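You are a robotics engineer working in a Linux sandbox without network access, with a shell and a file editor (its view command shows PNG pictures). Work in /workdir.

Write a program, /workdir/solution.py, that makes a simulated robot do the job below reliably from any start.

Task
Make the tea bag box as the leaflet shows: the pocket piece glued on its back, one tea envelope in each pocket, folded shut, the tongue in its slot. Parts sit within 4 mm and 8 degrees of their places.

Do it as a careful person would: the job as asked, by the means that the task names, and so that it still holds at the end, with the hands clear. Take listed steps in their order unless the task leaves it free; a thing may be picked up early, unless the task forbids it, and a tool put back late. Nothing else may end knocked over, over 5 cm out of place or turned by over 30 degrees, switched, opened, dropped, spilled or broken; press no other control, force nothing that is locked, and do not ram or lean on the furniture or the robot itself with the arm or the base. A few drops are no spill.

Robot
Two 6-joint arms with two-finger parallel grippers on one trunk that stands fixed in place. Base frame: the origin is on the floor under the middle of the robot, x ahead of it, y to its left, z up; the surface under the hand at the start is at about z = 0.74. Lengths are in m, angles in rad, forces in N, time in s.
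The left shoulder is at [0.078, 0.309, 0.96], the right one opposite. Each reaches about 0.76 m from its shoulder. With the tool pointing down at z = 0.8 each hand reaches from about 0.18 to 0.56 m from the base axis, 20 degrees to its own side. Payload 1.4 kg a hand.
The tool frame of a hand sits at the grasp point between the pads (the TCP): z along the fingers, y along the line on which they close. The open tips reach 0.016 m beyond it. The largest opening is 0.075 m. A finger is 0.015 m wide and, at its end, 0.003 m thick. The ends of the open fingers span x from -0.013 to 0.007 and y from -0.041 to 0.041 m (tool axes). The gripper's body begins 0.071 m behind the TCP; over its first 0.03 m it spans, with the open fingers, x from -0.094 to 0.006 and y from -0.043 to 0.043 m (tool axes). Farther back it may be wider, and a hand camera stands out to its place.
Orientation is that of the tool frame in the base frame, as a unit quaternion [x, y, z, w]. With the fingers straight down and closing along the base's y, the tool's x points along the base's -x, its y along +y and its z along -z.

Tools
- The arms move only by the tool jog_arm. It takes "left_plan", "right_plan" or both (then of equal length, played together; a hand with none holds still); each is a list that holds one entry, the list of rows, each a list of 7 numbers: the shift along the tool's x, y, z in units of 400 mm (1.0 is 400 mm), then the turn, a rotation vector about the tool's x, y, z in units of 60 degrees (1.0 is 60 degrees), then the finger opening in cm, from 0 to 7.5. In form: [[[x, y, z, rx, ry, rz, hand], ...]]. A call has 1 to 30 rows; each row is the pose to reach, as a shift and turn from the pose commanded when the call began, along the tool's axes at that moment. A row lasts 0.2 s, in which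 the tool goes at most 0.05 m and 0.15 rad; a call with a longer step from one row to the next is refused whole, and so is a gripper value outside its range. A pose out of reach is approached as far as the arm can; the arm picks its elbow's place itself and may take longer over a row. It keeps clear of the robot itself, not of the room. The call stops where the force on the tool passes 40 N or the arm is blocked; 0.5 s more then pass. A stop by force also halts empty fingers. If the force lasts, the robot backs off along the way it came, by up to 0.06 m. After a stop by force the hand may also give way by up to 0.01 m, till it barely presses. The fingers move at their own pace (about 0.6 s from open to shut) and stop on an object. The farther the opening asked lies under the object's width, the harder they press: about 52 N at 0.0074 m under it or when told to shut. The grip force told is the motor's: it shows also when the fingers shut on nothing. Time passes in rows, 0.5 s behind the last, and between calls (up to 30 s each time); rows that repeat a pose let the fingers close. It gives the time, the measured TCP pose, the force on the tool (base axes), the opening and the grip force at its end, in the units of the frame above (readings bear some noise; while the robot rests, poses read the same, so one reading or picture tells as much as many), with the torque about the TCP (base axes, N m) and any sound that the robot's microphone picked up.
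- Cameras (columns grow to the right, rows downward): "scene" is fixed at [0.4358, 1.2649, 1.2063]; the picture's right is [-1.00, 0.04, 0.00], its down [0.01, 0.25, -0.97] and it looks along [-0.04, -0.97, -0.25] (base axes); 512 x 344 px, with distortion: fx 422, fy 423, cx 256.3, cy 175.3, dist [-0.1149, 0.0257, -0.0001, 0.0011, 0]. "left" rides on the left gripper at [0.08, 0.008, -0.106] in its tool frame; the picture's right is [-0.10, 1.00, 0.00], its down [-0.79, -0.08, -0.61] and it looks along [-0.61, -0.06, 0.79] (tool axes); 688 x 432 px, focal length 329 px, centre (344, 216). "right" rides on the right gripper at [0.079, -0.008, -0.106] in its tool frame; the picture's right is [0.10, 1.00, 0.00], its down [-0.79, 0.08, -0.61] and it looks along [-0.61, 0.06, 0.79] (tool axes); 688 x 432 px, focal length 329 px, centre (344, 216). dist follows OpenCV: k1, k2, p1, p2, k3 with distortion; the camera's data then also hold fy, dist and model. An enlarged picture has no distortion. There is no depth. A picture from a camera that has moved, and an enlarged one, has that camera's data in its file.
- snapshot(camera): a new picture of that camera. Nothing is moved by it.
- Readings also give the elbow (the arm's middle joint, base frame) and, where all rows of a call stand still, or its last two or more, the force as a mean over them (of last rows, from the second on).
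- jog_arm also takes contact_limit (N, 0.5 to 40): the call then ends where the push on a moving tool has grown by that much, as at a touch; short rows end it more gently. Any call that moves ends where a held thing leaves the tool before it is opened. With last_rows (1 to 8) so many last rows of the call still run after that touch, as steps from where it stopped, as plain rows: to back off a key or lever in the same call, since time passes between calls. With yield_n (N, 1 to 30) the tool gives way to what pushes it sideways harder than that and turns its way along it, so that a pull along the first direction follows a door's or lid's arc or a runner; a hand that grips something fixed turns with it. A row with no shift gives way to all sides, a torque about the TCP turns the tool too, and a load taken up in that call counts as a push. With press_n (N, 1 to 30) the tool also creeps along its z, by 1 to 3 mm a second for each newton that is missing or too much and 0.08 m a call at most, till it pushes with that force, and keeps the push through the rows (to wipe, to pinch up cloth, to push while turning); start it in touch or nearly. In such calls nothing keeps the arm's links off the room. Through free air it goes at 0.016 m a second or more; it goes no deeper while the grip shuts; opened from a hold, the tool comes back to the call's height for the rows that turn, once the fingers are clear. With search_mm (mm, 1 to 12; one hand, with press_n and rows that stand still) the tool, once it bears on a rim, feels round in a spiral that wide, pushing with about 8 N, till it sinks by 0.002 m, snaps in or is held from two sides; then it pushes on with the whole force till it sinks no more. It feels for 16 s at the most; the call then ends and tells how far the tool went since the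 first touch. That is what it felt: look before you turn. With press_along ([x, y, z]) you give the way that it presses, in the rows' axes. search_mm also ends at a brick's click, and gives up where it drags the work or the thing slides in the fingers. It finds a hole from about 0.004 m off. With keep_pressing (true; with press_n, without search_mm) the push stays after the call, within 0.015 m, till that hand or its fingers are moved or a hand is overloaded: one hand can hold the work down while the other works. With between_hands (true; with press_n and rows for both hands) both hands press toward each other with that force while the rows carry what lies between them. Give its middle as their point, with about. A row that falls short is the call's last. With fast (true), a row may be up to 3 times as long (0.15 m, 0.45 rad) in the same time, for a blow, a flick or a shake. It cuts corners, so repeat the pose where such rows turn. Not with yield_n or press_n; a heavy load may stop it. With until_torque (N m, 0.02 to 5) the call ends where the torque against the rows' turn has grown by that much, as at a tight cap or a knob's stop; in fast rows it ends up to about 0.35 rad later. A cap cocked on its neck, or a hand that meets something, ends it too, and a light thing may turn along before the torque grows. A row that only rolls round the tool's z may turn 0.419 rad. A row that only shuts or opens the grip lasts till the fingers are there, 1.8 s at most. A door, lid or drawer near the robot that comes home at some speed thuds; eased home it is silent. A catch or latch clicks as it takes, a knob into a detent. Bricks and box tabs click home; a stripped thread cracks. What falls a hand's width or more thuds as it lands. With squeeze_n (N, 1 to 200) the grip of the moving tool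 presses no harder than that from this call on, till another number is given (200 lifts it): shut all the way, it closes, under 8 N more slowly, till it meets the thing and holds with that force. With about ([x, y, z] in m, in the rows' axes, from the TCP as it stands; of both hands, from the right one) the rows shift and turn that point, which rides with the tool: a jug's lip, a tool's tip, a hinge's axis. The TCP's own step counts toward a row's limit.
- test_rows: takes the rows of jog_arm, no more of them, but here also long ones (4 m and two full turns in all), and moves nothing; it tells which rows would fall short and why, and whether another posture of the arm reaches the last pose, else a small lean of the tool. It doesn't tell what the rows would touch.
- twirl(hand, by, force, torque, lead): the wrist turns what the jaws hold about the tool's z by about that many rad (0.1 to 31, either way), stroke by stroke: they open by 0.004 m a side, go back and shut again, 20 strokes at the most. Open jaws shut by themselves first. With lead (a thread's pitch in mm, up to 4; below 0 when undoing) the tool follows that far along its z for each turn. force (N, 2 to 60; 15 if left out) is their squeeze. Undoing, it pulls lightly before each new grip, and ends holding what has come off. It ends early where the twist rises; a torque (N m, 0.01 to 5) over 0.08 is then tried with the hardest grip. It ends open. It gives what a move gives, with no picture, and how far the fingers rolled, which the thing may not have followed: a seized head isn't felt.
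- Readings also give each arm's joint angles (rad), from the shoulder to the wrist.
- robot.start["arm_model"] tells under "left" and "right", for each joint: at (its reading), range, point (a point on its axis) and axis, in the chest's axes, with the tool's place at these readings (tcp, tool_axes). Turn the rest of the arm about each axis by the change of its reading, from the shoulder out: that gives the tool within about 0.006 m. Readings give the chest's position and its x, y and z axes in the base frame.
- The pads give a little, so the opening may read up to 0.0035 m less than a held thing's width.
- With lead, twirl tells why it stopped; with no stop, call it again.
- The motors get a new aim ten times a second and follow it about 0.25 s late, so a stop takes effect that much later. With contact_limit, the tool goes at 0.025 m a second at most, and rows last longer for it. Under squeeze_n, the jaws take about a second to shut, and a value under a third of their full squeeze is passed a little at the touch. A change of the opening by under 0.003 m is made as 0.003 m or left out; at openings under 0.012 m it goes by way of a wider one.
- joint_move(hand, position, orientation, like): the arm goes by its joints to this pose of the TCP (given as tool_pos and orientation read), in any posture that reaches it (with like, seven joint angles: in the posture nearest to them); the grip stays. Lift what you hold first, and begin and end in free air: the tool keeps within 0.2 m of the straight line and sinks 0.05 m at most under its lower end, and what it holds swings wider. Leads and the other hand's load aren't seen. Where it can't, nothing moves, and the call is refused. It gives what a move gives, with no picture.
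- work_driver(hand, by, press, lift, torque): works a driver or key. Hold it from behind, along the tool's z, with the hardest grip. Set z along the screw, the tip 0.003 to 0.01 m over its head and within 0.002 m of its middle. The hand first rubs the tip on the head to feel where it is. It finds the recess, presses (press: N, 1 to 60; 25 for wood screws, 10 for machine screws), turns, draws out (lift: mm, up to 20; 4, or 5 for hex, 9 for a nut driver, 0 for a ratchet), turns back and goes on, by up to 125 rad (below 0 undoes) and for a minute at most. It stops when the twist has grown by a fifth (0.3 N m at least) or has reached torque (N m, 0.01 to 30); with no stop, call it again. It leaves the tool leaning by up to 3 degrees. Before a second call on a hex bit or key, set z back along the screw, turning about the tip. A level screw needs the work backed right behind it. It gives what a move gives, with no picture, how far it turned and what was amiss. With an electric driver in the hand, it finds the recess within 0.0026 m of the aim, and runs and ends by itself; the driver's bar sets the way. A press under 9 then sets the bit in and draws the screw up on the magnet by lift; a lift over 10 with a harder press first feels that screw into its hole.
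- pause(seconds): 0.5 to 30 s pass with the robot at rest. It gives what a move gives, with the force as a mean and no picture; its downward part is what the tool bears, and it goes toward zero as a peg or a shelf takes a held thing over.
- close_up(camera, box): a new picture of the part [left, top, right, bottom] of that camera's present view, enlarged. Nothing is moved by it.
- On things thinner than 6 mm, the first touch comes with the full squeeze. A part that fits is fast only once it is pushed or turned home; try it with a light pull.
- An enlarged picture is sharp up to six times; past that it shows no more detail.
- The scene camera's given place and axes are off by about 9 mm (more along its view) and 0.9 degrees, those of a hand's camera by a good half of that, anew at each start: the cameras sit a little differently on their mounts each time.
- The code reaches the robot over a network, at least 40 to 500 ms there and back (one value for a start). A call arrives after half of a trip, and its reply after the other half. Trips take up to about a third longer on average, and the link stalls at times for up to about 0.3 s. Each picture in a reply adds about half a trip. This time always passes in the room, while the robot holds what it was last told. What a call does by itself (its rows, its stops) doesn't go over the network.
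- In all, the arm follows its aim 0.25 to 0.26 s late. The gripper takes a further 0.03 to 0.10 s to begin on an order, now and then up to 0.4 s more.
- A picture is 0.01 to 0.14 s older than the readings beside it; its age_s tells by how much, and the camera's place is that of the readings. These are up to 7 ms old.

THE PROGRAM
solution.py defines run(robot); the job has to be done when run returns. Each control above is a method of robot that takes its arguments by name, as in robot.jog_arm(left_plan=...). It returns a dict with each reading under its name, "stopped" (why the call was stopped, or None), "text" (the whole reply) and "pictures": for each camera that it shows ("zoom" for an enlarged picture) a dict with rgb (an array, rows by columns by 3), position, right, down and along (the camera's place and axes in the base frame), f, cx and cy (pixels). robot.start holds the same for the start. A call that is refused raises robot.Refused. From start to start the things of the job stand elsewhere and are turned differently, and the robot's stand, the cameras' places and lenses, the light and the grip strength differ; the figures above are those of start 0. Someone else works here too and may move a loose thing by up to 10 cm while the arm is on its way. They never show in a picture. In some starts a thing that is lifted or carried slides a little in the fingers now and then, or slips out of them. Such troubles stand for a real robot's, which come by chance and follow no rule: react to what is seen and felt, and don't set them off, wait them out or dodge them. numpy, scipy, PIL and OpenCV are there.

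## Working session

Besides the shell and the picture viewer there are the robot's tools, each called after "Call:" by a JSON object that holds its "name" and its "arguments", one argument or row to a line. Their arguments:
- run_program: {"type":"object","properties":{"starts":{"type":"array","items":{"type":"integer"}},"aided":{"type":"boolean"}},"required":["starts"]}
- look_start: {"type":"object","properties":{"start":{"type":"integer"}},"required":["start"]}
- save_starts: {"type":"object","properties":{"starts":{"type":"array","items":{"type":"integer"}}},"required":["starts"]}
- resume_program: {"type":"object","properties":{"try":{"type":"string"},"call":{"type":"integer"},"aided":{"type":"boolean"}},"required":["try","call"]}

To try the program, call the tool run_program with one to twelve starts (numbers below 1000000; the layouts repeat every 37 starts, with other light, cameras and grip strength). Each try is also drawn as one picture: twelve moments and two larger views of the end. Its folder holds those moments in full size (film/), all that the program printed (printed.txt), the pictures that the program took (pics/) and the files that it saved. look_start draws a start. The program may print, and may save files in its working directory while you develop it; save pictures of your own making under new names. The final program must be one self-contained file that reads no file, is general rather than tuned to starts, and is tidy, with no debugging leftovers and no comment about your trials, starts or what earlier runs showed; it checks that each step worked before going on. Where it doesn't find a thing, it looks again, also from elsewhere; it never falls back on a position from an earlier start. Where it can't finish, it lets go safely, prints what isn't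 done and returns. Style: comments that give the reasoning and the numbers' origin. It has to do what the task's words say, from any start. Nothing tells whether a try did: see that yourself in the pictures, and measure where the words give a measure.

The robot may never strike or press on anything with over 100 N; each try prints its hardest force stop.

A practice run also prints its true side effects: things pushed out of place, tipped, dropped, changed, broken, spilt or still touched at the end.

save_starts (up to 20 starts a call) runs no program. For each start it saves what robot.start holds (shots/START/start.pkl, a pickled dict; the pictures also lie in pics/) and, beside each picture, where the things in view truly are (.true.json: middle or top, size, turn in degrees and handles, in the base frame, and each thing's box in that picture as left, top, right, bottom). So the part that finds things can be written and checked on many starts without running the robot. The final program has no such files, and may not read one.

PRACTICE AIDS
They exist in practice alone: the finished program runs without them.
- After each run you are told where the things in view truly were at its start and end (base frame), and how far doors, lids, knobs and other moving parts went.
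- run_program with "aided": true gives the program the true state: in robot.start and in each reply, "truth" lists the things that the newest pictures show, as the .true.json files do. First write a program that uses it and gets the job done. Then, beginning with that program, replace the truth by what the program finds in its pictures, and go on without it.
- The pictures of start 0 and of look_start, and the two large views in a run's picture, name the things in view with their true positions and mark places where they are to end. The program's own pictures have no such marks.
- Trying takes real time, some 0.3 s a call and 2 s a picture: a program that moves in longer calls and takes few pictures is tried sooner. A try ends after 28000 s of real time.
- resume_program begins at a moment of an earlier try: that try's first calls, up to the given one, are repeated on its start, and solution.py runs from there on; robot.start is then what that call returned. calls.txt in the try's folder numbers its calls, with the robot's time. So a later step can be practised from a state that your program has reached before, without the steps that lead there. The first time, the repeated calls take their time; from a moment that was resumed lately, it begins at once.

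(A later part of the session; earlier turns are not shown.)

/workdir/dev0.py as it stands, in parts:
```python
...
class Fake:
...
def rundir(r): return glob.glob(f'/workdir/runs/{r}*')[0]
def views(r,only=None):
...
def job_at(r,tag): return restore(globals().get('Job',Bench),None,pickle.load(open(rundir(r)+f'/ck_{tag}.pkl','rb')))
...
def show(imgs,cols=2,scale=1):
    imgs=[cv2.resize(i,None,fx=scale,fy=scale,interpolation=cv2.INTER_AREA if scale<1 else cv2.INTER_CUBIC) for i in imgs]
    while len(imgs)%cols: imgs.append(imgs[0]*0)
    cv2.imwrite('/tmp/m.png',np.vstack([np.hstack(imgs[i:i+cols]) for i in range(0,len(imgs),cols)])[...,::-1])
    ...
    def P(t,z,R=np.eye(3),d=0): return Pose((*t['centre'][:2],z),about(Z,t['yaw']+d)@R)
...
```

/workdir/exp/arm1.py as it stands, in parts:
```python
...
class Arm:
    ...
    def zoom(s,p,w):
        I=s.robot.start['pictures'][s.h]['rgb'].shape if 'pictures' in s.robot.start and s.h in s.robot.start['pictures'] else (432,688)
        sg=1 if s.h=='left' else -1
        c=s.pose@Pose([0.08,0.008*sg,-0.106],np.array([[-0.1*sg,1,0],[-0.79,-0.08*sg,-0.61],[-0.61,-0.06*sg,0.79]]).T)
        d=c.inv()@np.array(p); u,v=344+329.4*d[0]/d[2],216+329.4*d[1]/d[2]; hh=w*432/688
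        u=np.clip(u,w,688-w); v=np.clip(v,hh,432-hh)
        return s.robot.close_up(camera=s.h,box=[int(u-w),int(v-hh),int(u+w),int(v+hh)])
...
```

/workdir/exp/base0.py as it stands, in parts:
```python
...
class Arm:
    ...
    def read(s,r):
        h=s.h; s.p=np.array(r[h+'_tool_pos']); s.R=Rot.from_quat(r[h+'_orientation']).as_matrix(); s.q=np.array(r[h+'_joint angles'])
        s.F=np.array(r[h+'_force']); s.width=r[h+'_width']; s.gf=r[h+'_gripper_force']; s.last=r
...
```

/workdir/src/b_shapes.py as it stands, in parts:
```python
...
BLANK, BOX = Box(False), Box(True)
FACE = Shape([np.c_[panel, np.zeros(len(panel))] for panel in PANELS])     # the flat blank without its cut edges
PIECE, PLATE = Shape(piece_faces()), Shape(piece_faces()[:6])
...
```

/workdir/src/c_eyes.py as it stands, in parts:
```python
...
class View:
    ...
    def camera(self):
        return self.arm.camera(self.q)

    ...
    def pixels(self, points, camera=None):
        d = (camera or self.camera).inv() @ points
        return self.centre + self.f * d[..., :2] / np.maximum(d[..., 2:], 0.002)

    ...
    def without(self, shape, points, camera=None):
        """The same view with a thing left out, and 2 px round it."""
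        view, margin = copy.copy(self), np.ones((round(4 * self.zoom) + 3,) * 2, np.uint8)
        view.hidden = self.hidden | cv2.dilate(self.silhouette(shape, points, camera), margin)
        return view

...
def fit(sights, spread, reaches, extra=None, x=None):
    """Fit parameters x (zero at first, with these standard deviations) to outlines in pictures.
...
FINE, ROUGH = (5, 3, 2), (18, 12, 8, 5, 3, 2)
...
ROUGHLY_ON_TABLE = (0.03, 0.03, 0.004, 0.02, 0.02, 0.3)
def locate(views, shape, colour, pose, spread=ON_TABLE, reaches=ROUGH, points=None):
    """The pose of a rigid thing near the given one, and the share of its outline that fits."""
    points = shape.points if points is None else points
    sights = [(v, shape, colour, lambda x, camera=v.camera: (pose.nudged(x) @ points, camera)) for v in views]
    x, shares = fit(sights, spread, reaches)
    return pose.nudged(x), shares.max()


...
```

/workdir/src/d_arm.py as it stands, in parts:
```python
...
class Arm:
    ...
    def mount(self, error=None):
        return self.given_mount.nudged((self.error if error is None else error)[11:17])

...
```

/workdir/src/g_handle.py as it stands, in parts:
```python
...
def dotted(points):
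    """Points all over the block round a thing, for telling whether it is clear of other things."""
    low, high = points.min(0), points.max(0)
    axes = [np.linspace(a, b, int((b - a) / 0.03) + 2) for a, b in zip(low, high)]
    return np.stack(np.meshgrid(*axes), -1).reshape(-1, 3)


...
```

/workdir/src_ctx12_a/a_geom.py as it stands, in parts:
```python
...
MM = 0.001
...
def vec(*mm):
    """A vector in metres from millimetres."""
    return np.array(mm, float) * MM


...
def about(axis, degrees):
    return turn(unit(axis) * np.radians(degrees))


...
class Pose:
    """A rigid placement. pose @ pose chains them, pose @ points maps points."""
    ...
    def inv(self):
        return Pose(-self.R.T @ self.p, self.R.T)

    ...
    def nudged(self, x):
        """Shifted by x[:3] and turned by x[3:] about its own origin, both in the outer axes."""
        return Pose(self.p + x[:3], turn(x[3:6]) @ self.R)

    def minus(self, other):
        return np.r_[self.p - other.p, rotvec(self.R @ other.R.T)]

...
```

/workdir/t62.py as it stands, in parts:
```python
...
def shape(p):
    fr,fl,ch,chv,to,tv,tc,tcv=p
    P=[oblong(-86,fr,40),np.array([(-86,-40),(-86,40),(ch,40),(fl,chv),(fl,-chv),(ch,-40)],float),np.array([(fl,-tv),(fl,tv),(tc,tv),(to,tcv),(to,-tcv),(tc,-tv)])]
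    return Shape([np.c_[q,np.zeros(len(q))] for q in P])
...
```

```bash
cd /workdir; cat > t65.py <<'E'
exec(open('dev0.py').read())
import re
def fromload(a,P):
    A=a.load; pa,pb=P.mean(0),A.mean(0); R=Rotation.align_vectors(A-pb,P-pa)[0].as_matrix(); return Pose(pb-R@pa,R)
for run in ['068_start1','068_start2','068_start4','073_start2','073_start3','073_start4','073_start5','073_start6','073_start7','075_start6']:
    for n in [int(m) for m in re.findall(r'#(\d+) t\d+   gauge',open(rundir(run)+'/out.txt').read())][-1:]:
        V=views(run,{n-1,n}); view,zoom=V[n-1],V[n]; a=zoom.arm; h=fromload(a,dotted(PIECE.points)); cam=a.mount(); o=[]
        for ss in (1e-6,.05):
            x,sh=fit([(v,PIECE,'card',lambda x:(h.nudged(x)@(PIECE.points*(1,1+x[6],1)),cam)) for v in (view,zoom)],[.003]*3+[.03]*3+[ss],ROUGH[1:]+(2,2))
            o.append(f'{sh} s={x[6]*100:.2f}% du={(h.inv()@h.nudged(x)).p/MM}')
        print(run,'end %+d'%np.sign((h.inv()@cam.p)[0]),a.width,a.squeeze,*o)
E
python3 t65.py
```

```text
068_start1 end +1 0.0677 8.1 [0.8  0.86] s=0.00% du=[-0.04  0.03  0.09] [0.81 0.87] s=0.21% du=[-0.14  0.05 -0.1 ]
068_start2 end -1 0.0674 10.1 [0.76 0.88] s=-0.00% du=[-0.37  0.01 -1.31] [0.89 0.92] s=-1.69% du=[-0.96  0.12  1.1 ]
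068_start4 end -1 0.0679 7.4 [0.94 0.77] s=-0.00% du=[ 0.11 -0.03 -0.24] [0.93 0.77] s=-0.06% du=[ 0.09 -0.02 -0.16]
073_start2 end -1 0.0678 6.7 [0.9 0.9] s=-0.00% du=[ 1.01  0.01 -0.63] [0.89 0.92] s=-0.38% du=[ 0.85  0.04 -0.12]
073_start3 end +1 0.0676 9.3 [0.88 0.95] s=-0.00% du=[-0.74  0.12  0.57] [0.9  0.99] s=-0.70% du=[-0.35  0.01  1.3 ]
073_start4 end -1 0.0676 11.7 [0.91 0.78] s=-0.00% du=[ 0.07 -0.   -0.36] [0.98 0.79] s=-0.54% du=[-0.12  0.08  0.16]
073_start5 end +1 0.0642 8.2 [0.69 0.78] s=-0.00% du=[-0.82  0.52 -0.96] [0.8  0.94] s=-5.22% du=[ 3.3  -0.23  4.3 ]
073_start6 end +1 0.0673 7.2 [0.84 0.93] s=-0.00% du=[-0.03  0.16 -0.17] [0.82 0.93] s=-0.75% du=[0.4  0.03 0.54]
073_start7 end +1 0.0676 7.9 [0.79 0.93] s=-0.00% du=[-0.29  0.1  -0.21] [0.79 0.92] s=-0.20% du=[-0.22  0.08 -0.01]
075_start6 end +1 0.0675 9.0 [0.86 0.93] s=-0.00% du=[-0.1   0.12 -0.08] [0.85 0.93] s=-0.43% du=[0.15 0.05 0.3 ]
```

```bash
cd /workdir; cat > t66.py <<'E'
exec(open('dev0.py').read())
V=views('075_start6',set(range(216,247))); B0=job_at('073_start6','s2').where['box']; P=Pose(vec(-1.37,.27,0),about(Z,.1)); H=Pose(vec(-1.7,.5,10.2))
vs=[V[243+k] for k in range(4)]; b=locate(vs[:1],BOX,'card',B0,ROUGHLY_ON_TABLE)[0]; b,s=locate([v.without(PIECE,b@P@PIECE.points) for v in vs],FACE,'face',b,(.005,)*3+(.03,)*3); cam=vs[0].camera
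pts=np.array([(44.3,32,35.8),(44.3,-32,35.8),(-29.9,31.5,35.8),(-29.9,34.7,31.4),(-29.9,34.7,22.7),(-29.9,34.7,14),(-44.5,39,1),(44.5,39,1),(44.5,-39,1),(-29.9,-34,14),(-29.9,-34,22.7),(44.3,34.7,14),(44.3,34.7,22.7)])*MM
tiles=[]
for z,Q in((V[238],P),(V[232],H)):
    row=[]
    for p in pts:
        c=z.pixels(b@Q@p,cam); M=np.array([[4,0,52-4*c[0]],[0,4,52-4*c[1]]]); t=cv2.warpAffine(z.rgb,M,(105,105),flags=cv2.INTER_CUBIC); t=np.clip(t*1.5,0,255).astype(np.uint8); t[52,48:57]=t[48:57,52]=(0,255,255); t[0]=t[:,0]=255; row.append(t)
    tiles.append(np.hstack(row))
show(tiles,1)
for d in np.eye(3): print((V[232].pixels(b@H@(pts[0]+d*MM),cam)-V[232].pixels(b@H@pts[0],cam))*4)
print(V[232].camera.minus(V[238].camera)/MM,V[246].camera.minus(V[238].camera)/MM)
E
python3 t66.py
```

```text
[17.36  2.05]
[ -7.65 -13.47]
[-8.18 16.47]
[-0.   0.   0.1 -0.   0.  -0. ] [-0.09  0.49 -0.1  -0.05 -0.05 -0.04]
```

View /tmp/m.png

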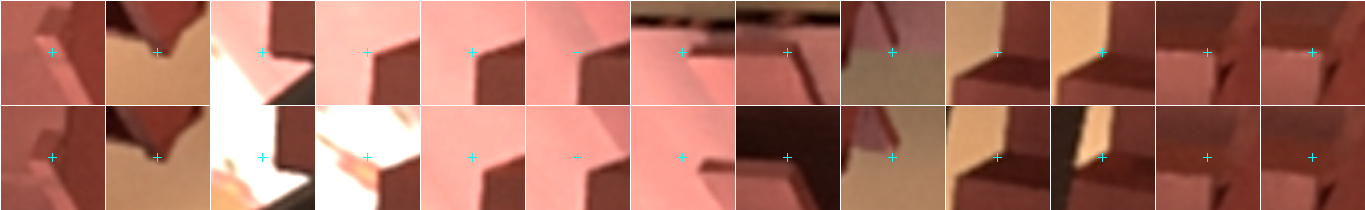

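```bash
cd /workdir; cat > t67.py <<'E'
exec(open('dev0.py').read())
V=views('075_start6',set(range(216,247))); L={e[0]:e for e in pickle.load(open(rundir('075_start6')+'/log.pkl','rb'))['log']}
for n in (218,229,235,243):
  for k in (1,2,3):
    w,z=V[n],V[n+k]; s=z.f/w.f; t=z.centre-s*w.centre; M=np.array([[s,0,t[0]],[0,s,t[1]]])
    a=cv2.warpAffine(w.rgb[...,1].astype(np.float32),M,z.rgb.shape[1::-1],flags=cv2.INTER_CUBIC); b=cv2.GaussianBlur(z.rgb[...,1].astype(np.float32),(0,0),s*.6)
    a,b=(np.log(i.clip(0)+20) for i in (a,b)); a,b=(i-cv2.GaussianBlur(i,(0,0),12) for i in(a,b))
    cc,W=cv2.findTransformECC(b,a,np.eye(2,3,dtype=np.float32),cv2.MOTION_AFFINE,(3,60,1e-6),None,1); c=W@[344,216,1]-[344,216]
    print(n+k,L[n+k][2]['box'],z.rgb.shape[:2],round(s,3),'cc %.3f'%cc,'scale%%: %.2f %.2f'%((W[0,0]-1)*100,(W[1,1]-1)*100),c)
E
python3 t67.py
```

```text
219 [192, 64, 307, 136] (432, 688) 5.982 cc 0.881 scale%: 0.88 0.54 [0.66 1.18]
220 [446, 77, 581, 162] (432, 688) 5.082 cc 0.936 scale%: -0.09 0.15 [-0.2  -0.03]
221 [247, 76, 405, 176] (432, 688) 4.32 cc 0.854 scale%: -0.14 -0.36 [ 0.41 -0.46]
230 [192, 63, 306, 135] (432, 688) 6.0 cc 0.828 scale%: 0.79 0.52 [0.78 1.2 ]
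231 [446, 77, 581, 162] (432, 688) 5.082 cc 0.938 scale%: 0.09 0.14 [-0.14 -0.08]
232 [242, 78, 400, 177] (432, 688) 4.354 cc 0.842 scale%: -0.21 -0.43 [ 0.24 -0.45]
236 [192, 63, 307, 135] (432, 688) 5.982 cc 0.873 scale%: -0.02 0.94 [1.07 1.45]
237 [446, 77, 581, 162] (432, 688) 5.082 cc 0.929 scale%: 0.34 0.24 [ 0.35 -0.2 ]
238 [245, 70, 402, 169] (432, 688) 4.363 cc 0.857 scale%: -0.43 -0.60 [ 0.07 -0.23]
244 [191, 63, 306, 135] (432, 688) 5.982 cc 0.800 scale%: 1.01 0.20 [-0.64  0.63]
245 [446, 77, 581, 162] (432, 688) 5.082 cc 0.929 scale%: 0.61 0.14 [ 0.62 -0.05]
246 [245, 70, 403, 169] (432, 688) 4.354 cc 0.839 scale%: 0.19 -0.44 [0.11 0.54]
```

```bash
cd /workdir && wc -l src/*.py && cat build.py && cat m1.py && cat src/l_job.py
```

```text
   137 src/a_geom.py
   122 src/b_shapes.py
   289 src/c_eyes.py
   205 src/d_arm.py
   102 src/e_room.py
   308 src/f_survey.py
   214 src/g_handle.py
   274 src/h_glue.py
    96 src/i_box.py
    87 src/j_fill.py
   331 src/k_fold.py
    86 src/l_job.py
  2251 total
# build.py main.py [run tag]: dev build -> solution.py ; build.py final -> the deliverable
import sys,glob,re,base64,zlib,pickle
src=''.join(open(f).read() for f in sorted(glob.glob('/workdir/src/[a-y]_*.py')))
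if sys.argv[1]=='final':
    out=''.join(l for l in (src+open('/workdir/src/z_run.py').read()).splitlines(True) if not l.rstrip().endswith('# DEV'))
else:
    c=''
    if len(sys.argv)>2:
        d=glob.glob(f'/workdir/runs/{sys.argv[2]}*')[0]; raw=open(f'{d}/ck_{sys.argv[3]}.pkl','rb').read(); c=base64.b64encode(zlib.compress(raw)).decode(); print('resume',d.split('/')[-1],'call',pickle.loads(raw)['n'])
    out=src+open('/workdir/devkit.py').read()+f'CHECKPOINT={c!r}\n'+open(sys.argv[1]).read()
compile(out,'solution.py','exec'); open('/workdir/solution.py','w').write(out)
def main(job):
    job.work()


# ------------------------------------------------------------------------------------------------
# The job. Each step starts from what is known of the things, so after some trouble the hands back off,
# the things are looked for anew, and the step is simply taken again.
# ------------------------------------------------------------------------------------------------
class Job(Folder):
    def steps(self):
        """What each step does, the things that it needs, and the step."""
        return [("find the things", [], self.survey),
                ("lay the pocket piece ready", ["box", "piece"], self.lay_piece),
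                ("spread the glue", ["box", "bottle"], self.glue),
                ("set the pocket piece on the back", ["box", "piece"], self.place_piece),
                *((f"put the {name} envelope in", ["box", name], lambda name=name: self.fill(name)) for name in ORDER),
                ("slide the envelopes home", ["box"], self.seat_envelopes),
                ("fold the box shut", ["box"], self.shut)]

    def back_off(self):
        """Forget what has slipped out, and take both hands up and away from what they were at."""
        for arm in self.arms.values():
            arm.rest()
            for name in [name for name, (hand, _) in self.held.items() if hand == arm.hand]:
                if not arm.gripping:
                    del self.held[name]
                    arm.load = np.zeros((0, 3))
            if not len(arm.load) and arm.opening > 0:
                arm.fingers(7.5)
            arm.goal, arm.trim = arm.pose, np.zeros(6)
            ways = [arm.goal.shifted(Z * 0.04), arm.goal @ back(0.04)]
            for away in ways if len(arm.load) else ways[::-1]:
                if arm.goal.p[2] < 0.9 and arm.room(away) > 0:
                    arm.go(away, step=0.008)
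                    break

    def recover(self, names):
        self.back_off()
        self.angles[:TONGUE] = np.minimum(self.angles[:TONGUE], SPRUNG)
        if "box" in self.held:
            arm, pose = self.arms[self.held["box"][0]], self.arms[self.held["box"][0]].pose @ self.held["box"][1]
            places = sorted(self.places(), key=lambda p: np.linalg.norm(p.minus(pose) * (1, 1, 1, 0, 0, 0.1)))
            pose = first_good(places, lambda p: self.room.ease(arm, [self.tool_for("box", p)], ("table",)), "set the box down")
            self.carry_box(pose)
            self.set_down(pose)
        free = [arm for arm in self.arms.values() if not len(arm.load)]
        for arm in free:
            self.park(arm)
        self.find([name for name in names if name not in self.held], free)
        for arm in free:
            self.park(arm)

    def finish(self):
        """Whatever is still held is lowered until it rests and let go, and both hands are taken clear."""
        def release(name):
            arm = self.arms[self.held[name][0]]
            height = (arm.pose @ arm.load)[:, 2].min() - TABLE
            arm.go(arm.goal.shifted(Z * -height), step=0.005, contact_limit=6)
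            self.let_go(name, None)

        for action, *arguments in [(self.back_off,), *((release, name) for name in self.held), (self.park, self.left), (self.park, self.right)]:
            with contextlib.suppress(Trouble, self.robot.Refused, KeyError):
                action(*arguments)

    def work(self, first=0):
        steps = self.steps()
        for k, (what, needs, step) in list(enumerate(steps))[first:]:
            for attempt in range(5):
                try:
                    if attempt:
                        self.recover(needs)
                    step()
                    note("DONE", what, tr("box", "piece", "envelope", "glue")); ck(self, f"s{k + 1}")  # DEV
                    if k == 3 and TOPVIEW: topview(self)  # DEV
                    break
                except (Trouble, self.robot.Refused) as trouble:
                    note("TROUBLE", what, trouble, tr(*HING, "piece", "envelope", "glue"), traceback.format_exc().split("\n")[-6:-2])  # DEV
                    print(f"Trying to {what}: {trouble}.")
                    if k == 8 and attempt: return  # DEV
            else:
                print("Not done: " + "; ".join(what for what, _, _ in steps[k:]) + ".")
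                break
        else:
            print("The box is made.")
        self.finish()


DEBUG = False; TOPVIEW = True  # DEV
```

```bash
cd /workdir && cat src/h_glue.py
```

```text
# ------------------------------------------------------------------------------------------------
# Steps 1 and 2 of the leaflet: the pocket piece is glued on the back panel.
# ------------------------------------------------------------------------------------------------
# Across the pleats from above, with the camera at either end.
TOP_GRIPS = [Pose(vec(12, 0, 22), pointing(yaw, pitch)) for pitch in (0, 15, -15, 28) for yaw in (0, 180)]
# The same for placing the piece: leaning so, the camera sees the blank's far end between the fingers.
PLACING_GRIPS = [Pose(vec(11, 0, 23), pointing(yaw, pitch)) for pitch in (12, 19) for yaw in (0, 180)]
BEADS = (-18, 18)       # v of the two beads of glue; they run from u = -25 to 25, well inside the piece's plate


def upright_grip(pitch):
    """Across the standing piece's pleats. Its plate is wider than the open hand, so the fingers'
    slanting edge (47 degrees off their line) has to pass it, by 6 mm."""
    u = max(0.7 * pitch - 29.5, -19.5)
    return grip_at(HEEL, vec(u, 0, max(11, 6 + (u + 44.5) * np.tan(np.radians(47 - pitch)))), 180, pitch - 90)


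class Gluer(Hands):
    def __init__(self, robot):
        super().__init__(robot)
        self.beads = list(BEADS)        # those that are still to be drawn

    def placing_grips(self, blank):
        """The grips with which the left hand can set the piece on the blank, if that has this pose."""
        return [g for g in PLACING_GRIPS if self.room.ease(
            self.left, [(blank @ g).shifted(Z * h) for h in (0.005, 0.04)] + [blank @ g @ back(0.04)], ("box", "table"), 0.075) > 0.7]

    def fetch_blank(self):
        """If the blank is out of the left hand's easy reach, the shut fingertips drag it nearer."""
        footprint = dotted(BLANK.points)

        def tips(pose, u, arm):
            point = pose @ vec(u, 0, 0)
            return grip_at(HEEL, point, heading(point - arm.chain.base), 20)

        for _ in range(4):
            blank = self.where["box"]
            if self.placing_grips(blank):
                return
            shifts = sorted((vec(x, y, 0) for x in range(-160, 161, 20) for y in range(-160, 161, 20)), key=np.linalg.norm)
            options = [(blank.shifted(d), u, arm) for d in shifts
                       if self.clear_of(blank.shifted(d) @ footprint, ("box",)) > 0.005 and self.placing_grips(blank.shifted(d * 0.75))
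                       for u in (65, -66, 115) for arm in self.arms.values()]          # clear of any glue
            goal, u, arm = first_good(options, lambda o: self.room.ease(
                o[2], [tips(p, *o[1:]).shifted(Z * h) for p in (blank, o[0]) for h in (0, 0.05)], ("box", "table"), 0.0), "fetch the blank")
            self.park(self.room.other(arm))
            arm.opening = 0
            self.room.travel(arm, tips(blank, u, arm).shifted(Z * 0.05))
            if self.sight(self.look(arm), "box") < 0.01:
                arm.creep(tips(blank, u, arm).shifted(Z * 0.004), step=0.015)
                arm.press(5, 0.012)
                for share in np.linspace(0, 1, int(np.linalg.norm(goal.p - blank.p) / 0.01) + 2)[1:]:
                    arm.go(tips(blank.shifted((goal.p - blank.p) * share), u, arm).shifted(Z * (arm.goal @ HEEL - blank.p)[2]))
                    arm.press(5, 0.004)
                arm.go(arm.goal.shifted(Z * 0.05))
                self.put("box", goal)
                self.sight(self.close_look(arm, "box"), "box")
            self.park(arm)
        raise Trouble("the blank cannot be brought within reach")

    def lay_piece(self):
        """The piece stands on its end: it is laid on its back, so that it can be taken from above."""
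        self.fetch_blank()
        self.lay_ready("piece", (0.32, 0.2), self.left, self.placing_grips(self.where["box"]),
                       [upright_grip(pitch) for pitch in (45, 40, 35, 30, 25, 20, 16, 12, 8)], TOP_GRIPS)

    def take_bottle(self):
        arm, bottle = self.left, self.where["bottle"]
        ahead = heading(bottle.p - arm.chain.base) - bottle.yaw
        grip = self.approach(arm, "bottle", [Pose(vec(0, 0, 82), pointing(ahead + yaw, pitch))
                                             for yaw in (0, -20, 20, -40) for pitch in (30, 38, 22, 45)], 0.04)
        arm.creep(self.where["bottle"] @ grip, step=0.015)
        arm.settle(0.001)
        # The bottle is round: its frame is turned so that -x faces the camera.
        self.where["bottle"] = Pose(self.where["bottle"].p, about(Z, heading(arm.pose.R[:, 1]) - 90))
        self.put("hole", self.where["bottle"])
        self.close_on(arm, "bottle")
        taken = arm.pose
        arm.creep(arm.goal.shifted(Z * 0.05), step=0.012)
        self.look_past("bottle", "hole")
        # The way back is the way out, so that the errors of the arm and of the camera cancel.
        self.bottle_home, self.hole_seen = taken @ self.held["bottle"][1], self.where["hole"].p

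    def dry_beads(self):
        """The beads of which less than half shows white."""
        view = self.close_look(self.left, "box")
        self.sight(view, "box")
        white = cv2.dilate(view.mask("white"), np.ones((5, 5), np.uint8))
        shares = [sample(white, view.pixels(self.where["box"] @ np.array([vec(u, v, 1) for u in range(-22, 23, 2)])), 0).mean() for v in BEADS]
        note("  dots", np.array(shares))  # DEV
        return [v for v, share in zip(BEADS, shares) if share < 0.5]

    def glue(self):
        for _ in range(3):
            while self.beads:
                if "bottle" not in self.held:
                    self.take_bottle()
                self.draw_bead(self.beads[0])
                del self.beads[0]
            if "bottle" in self.held:
                self.return_bottle()
            self.beads = self.dry_beads()
            if not self.beads:
                return
        if len(self.beads) == len(BEADS):
            raise Trouble("no glue shows on the blank")

    def draw_bead(self, v):
        """The glue flows where the nozzle is within 4 mm of the card, so the card is felt for first."""
        arm, lift = self.left, 0.0

        def nozzle(u, w):
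            return self.tool_for("bottle", Pose(self.where["box"] @ vec(u, v, w) + Z * lift, about(Z, ahead)))

        ahead = heading(self.where["box"].p - arm.chain.base)
        for _ in range(4):
            self.room.travel(arm, nozzle(-25, 40))
            if self.look_past("bottle", "box") < 0.01:
                break
        arm.creep(nozzle(-25, 6), step=0.015)
        if not arm.press(2, 0.015):
            raise Trouble("the nozzle has not met the card")
        lift = (arm.pose.p - nozzle(-25, -0.4).p)[2]
        note("  lift", lift / MM)  # DEV
        arm.creep(nozzle(-25, 3), step=0.003)
        arm.creep(nozzle(25, 2.5), step=0.008)
        arm.go(nozzle(25, 15))

    def return_bottle(self):
        """The cap has 1.3 mm of play in the hole. Where it bears on the rim, 10 mm higher than at home,
        places round about are tried."""
        arm = self.left

        def home():
            moved = (self.where["hole"].p - self.hole_seen) * (1, 1, 0)
            raised = max(0, self.hole_seen[2] - self.bottle_home.p[2])      # it may have slid as it was lifted
            return self.bottle_home.shifted(moved * (np.linalg.norm(moved) > 0.004) + Z * raised)

        for _ in range(5):
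            self.room.travel(arm, self.tool_for("bottle", home().shifted(Z * 0.045)))
            arm.settle()
            if self.look_past("bottle", "hole") < 0.003:
                break
        for offset in [np.zeros(3)] + [about(Z, a) @ vec(r, 0, 0) for r in (2, 4) for a in range(0, 360, 45)]:
            arm.creep(self.tool_for("bottle", home().shifted(offset + Z * 0.013)), step=0.008)
            arm.settle()
            arm.press(2, 0.02)
            short = (arm.pose @ self.held["bottle"][1]).p - home().p
            note("  home", offset / MM, short / MM, arm.force)  # DEV
            if short[2] < 0.0045:
                break
            arm.go(arm.goal.shifted(Z * 0.008), step=0.008)
            self.check_held("bottle")
        else:
            raise Trouble("the bottle does not go into its holder")
        self.put("hole", None)
        self.let_go("bottle", self.stance("bottle", arm.pose @ self.held["bottle"][1])[1])
        self.sight(self.look(arm), "bottle")

    def hover(self, name, other, place, stages):
        """Bring a held thing down over its place, place(), by stages (height, tolerance). At each it is
        moved until a picture shows it that near."""
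        arm, points = self.arms[self.held[name][0]], self.whole(name)
        self.room.travel(arm, self.tool_for(name, place().shifted(Z * stages[0][0])))
        for height, within in stages:
            for k in range(6):
                arm.creep(self.tool_for(name, place().shifted(Z * height)), step=0.015)
                arm.settle(within / 3)
                self.look_past(name, other)
                miss = arm.pose @ self.held[name][1] @ points - place().shifted(Z * height) @ points
                note("  hover", height, np.linalg.norm(miss[:, :2], axis=1).mean() / MM, miss.mean(0) / MM)  # DEV
                if np.linalg.norm(miss[:, :2], axis=1).mean() < within * (1 + k / 4):
                    break
            else:
                raise Trouble(f"the {name} cannot be brought to its place")

    def gauge_piece(self):
        """Measure the held piece closely, by the end of its plate that shows against the bare table."""
        arm, view = self.left, self.look(self.left)
        self.check_held("piece", view)
        held, camera = self.held["piece"][1], arm.mount()
        end = 44.5 * np.sign((held.inv() @ camera.p)[0])
        zoom = self.enlarge(view, held @ np.array([vec(end, -39, 0), vec(end, 39, 0), vec(end / 3, 0, 0)]), camera)
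        x, shares = fit([(v, shape, "card", lambda x, shape=shape: (held.nudged(x) @ shape.points, camera))
                         for v, shape in ((view, PIECE), (zoom, PLATE))], [0.002] * 3 + [0.02] * 3, ROUGH[1:])
        note("  gauge", shares, x[:3] / MM, np.degrees(x[3:]))  # DEV
        if shares.min() < 0.3:
            raise Trouble("the piece is not to be made out in the hand")
        self.held["piece"], self.pictured["piece"] = (arm.hand, held.nudged(x)), view

    def gauge_blank(self, view):
        """The same for the blank under the piece. Its creases do not show, so its far end is measured."""
        box = self.where["box"]
        far = (TONGUE_END, -95) if (box.inv() @ view.camera.p)[0] > 0 else (140, FRONT_END)
        zoom = self.enlarge(view, box @ np.array([vec(u, v, 0) for u in far for v in (-40, 40)]))
        views = [self.past(v, "piece") for v in (view, zoom)]
        box = locate(views[:1], BLANK, "card", box, UNMOVED)[0]
        box, share = locate(views, BLANK, "card", box, [0.003] * 3 + [0.015] * 3, ROUGH[1:])
        note("  blank", share, box.minus(self.where["box"])[:3] @ box.R / MM)  # DEV
        if share < 0.6:
            raise Trouble("the blank is not to be made out")
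        self.put("box", box)

    def post_watch(self):
        """Set the right hand's camera to look across the blank, as nearly square to it as the arms allow."""
        arm, box = self.right, self.where["box"]
        beside = np.concatenate([self.left.bulk()] + [balls for h in (0, 0.04) for balls in self.left.balls(
            self.left.joints_for(self.tool_for("piece", box.shifted(Z * h))))]) + BERTH
        poses = [facing(box @ vec(15, 0, 15), pointing(box.yaw + side + skew, pitch, roll), distance)
                 for skew in (0, 12, -12, 24, -24, 36, -36, 48, -48, 60, -60) for side in (90, -90)
                 for pitch in (33, 24, 42) for distance in (0.3, 0.35, 0.4) for roll in (0, 25, -25)]
        self.room.travel(arm, first_good(poses, lambda p: self.room.ease(arm, [p], beside=beside) / 1.5, "watch the piece"))

    def gauge_across(self, piece):
        """The piece's pose on the blank, with its place along the blank and its height put right by the right
        hand's camera, which has both in one picture."""
        view, box = self.look(self.right), self.where["box"]
        box = locate([view.without(PIECE, box @ piece @ PIECE.points)], FACE, "face", box, [0.005] * 3 + [0.02] * 3)[0]
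        ends = [self.enlarge(view, box @ FACE.points[part]) for part in (FACE.points[:, 0] < -0.1, FACE.points[:, 0] > 0.16)]
        close = self.enlarge(view, box @ piece @ PIECE.points)
        box, flat = locate([v.without(PIECE, box @ piece @ PIECE.points) for v in (view, close, *ends)], FACE, "face", box, [0.003] * 3 + [0.02] * 3, ROUGH[2:])
        close, camera = close.without(BLANK, box @ BLANK.points), close.camera
        x, share = fit([(close, PIECE, "card", lambda x: (box @ piece.shifted((x[0], 0, x[1])) @ PIECE.points, camera))], (0.003, 0.002), ROUGH)
        note("  across", flat, share, piece.p / MM, x / MM, "cam", box.inv() @ camera.p / MM)  # DEV
        return piece.shifted((x[0], 0, x[1]))

    def line_up(self):
        """The plate is only 3 mm shorter than the back panel, and if it lies 1 mm off along the blank, its edge
        keeps a wing from folding. The arm cannot be set that closely, so it comes down again and again
        until it happens to stop right. False if the piece has slid in the fingers."""
        arm, corners = self.left, PLATE.points[:4]
        # Once it is let go, the piece comes to lie a little nearer to the camera than it was seen (measured).
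        aim = Pose(vec(-1.05 if (self.held["piece"][1].inv() @ arm.mount().p)[0] > 0 else 0.7, 0, 0))

        def miss():
            return ((self.where["box"] @ aim).inv() @ arm.pose @ self.held["piece"][1] @ corners - corners) / MM

        for k in range(30):
            arm.alight(self.tool_for("piece", (self.where["box"] @ aim).shifted(Z * 0.007)))
            within = 0.25 + 0.015 * k
            if k % 5 and np.abs(miss()[:, 0]).max() > within + 0.2:
                continue
            view = self.look(arm)
            if self.has_slid("piece", view):
                return False
            self.gauge_blank(view)
            note("  line up", k, miss()[:, 0], miss().mean(0), miss()[:, 2])  # DEV
            if np.all(np.abs(miss() - (0, 0, 6.5)) < (within, 1.5, 2.5)):
                return True
        raise Trouble("the piece cannot be brought to its place")

    def place_piece(self):
        arm = self.left
        self.lay_piece()
        self.take(arm, "piece", self.placing_grips(self.where["box"]))
        aside = first_good([arm.goal.shifted(Z * h) for h in (0.06, 0.04, 0.02)],       # above its own shadow
                           lambda p: self.room.ease(arm, [p]), "raise the piece")
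        arm.go(aside, step=0.01)
        for _ in range(5):
            self.gauge_piece()
            gauged = self.pictured["piece"]
            self.hover("piece", "box", lambda: self.where["box"], ((0.02, 0.004),))
            if self.pictured["piece"] is gauged and self.line_up():
                break
            self.room.travel(arm, aside)
        else:
            raise Trouble("the piece keeps sliding in the fingers")
        # The glue takes hold within seconds of the first touch, however the piece stands then: so the
        # piece is not pushed into it but let go from these few mm, and falls flat.
        self.let_go("piece", None, 0.04)
        self.glued = True
        self.put("box", self.stance("box", self.where["box"])[1])
```

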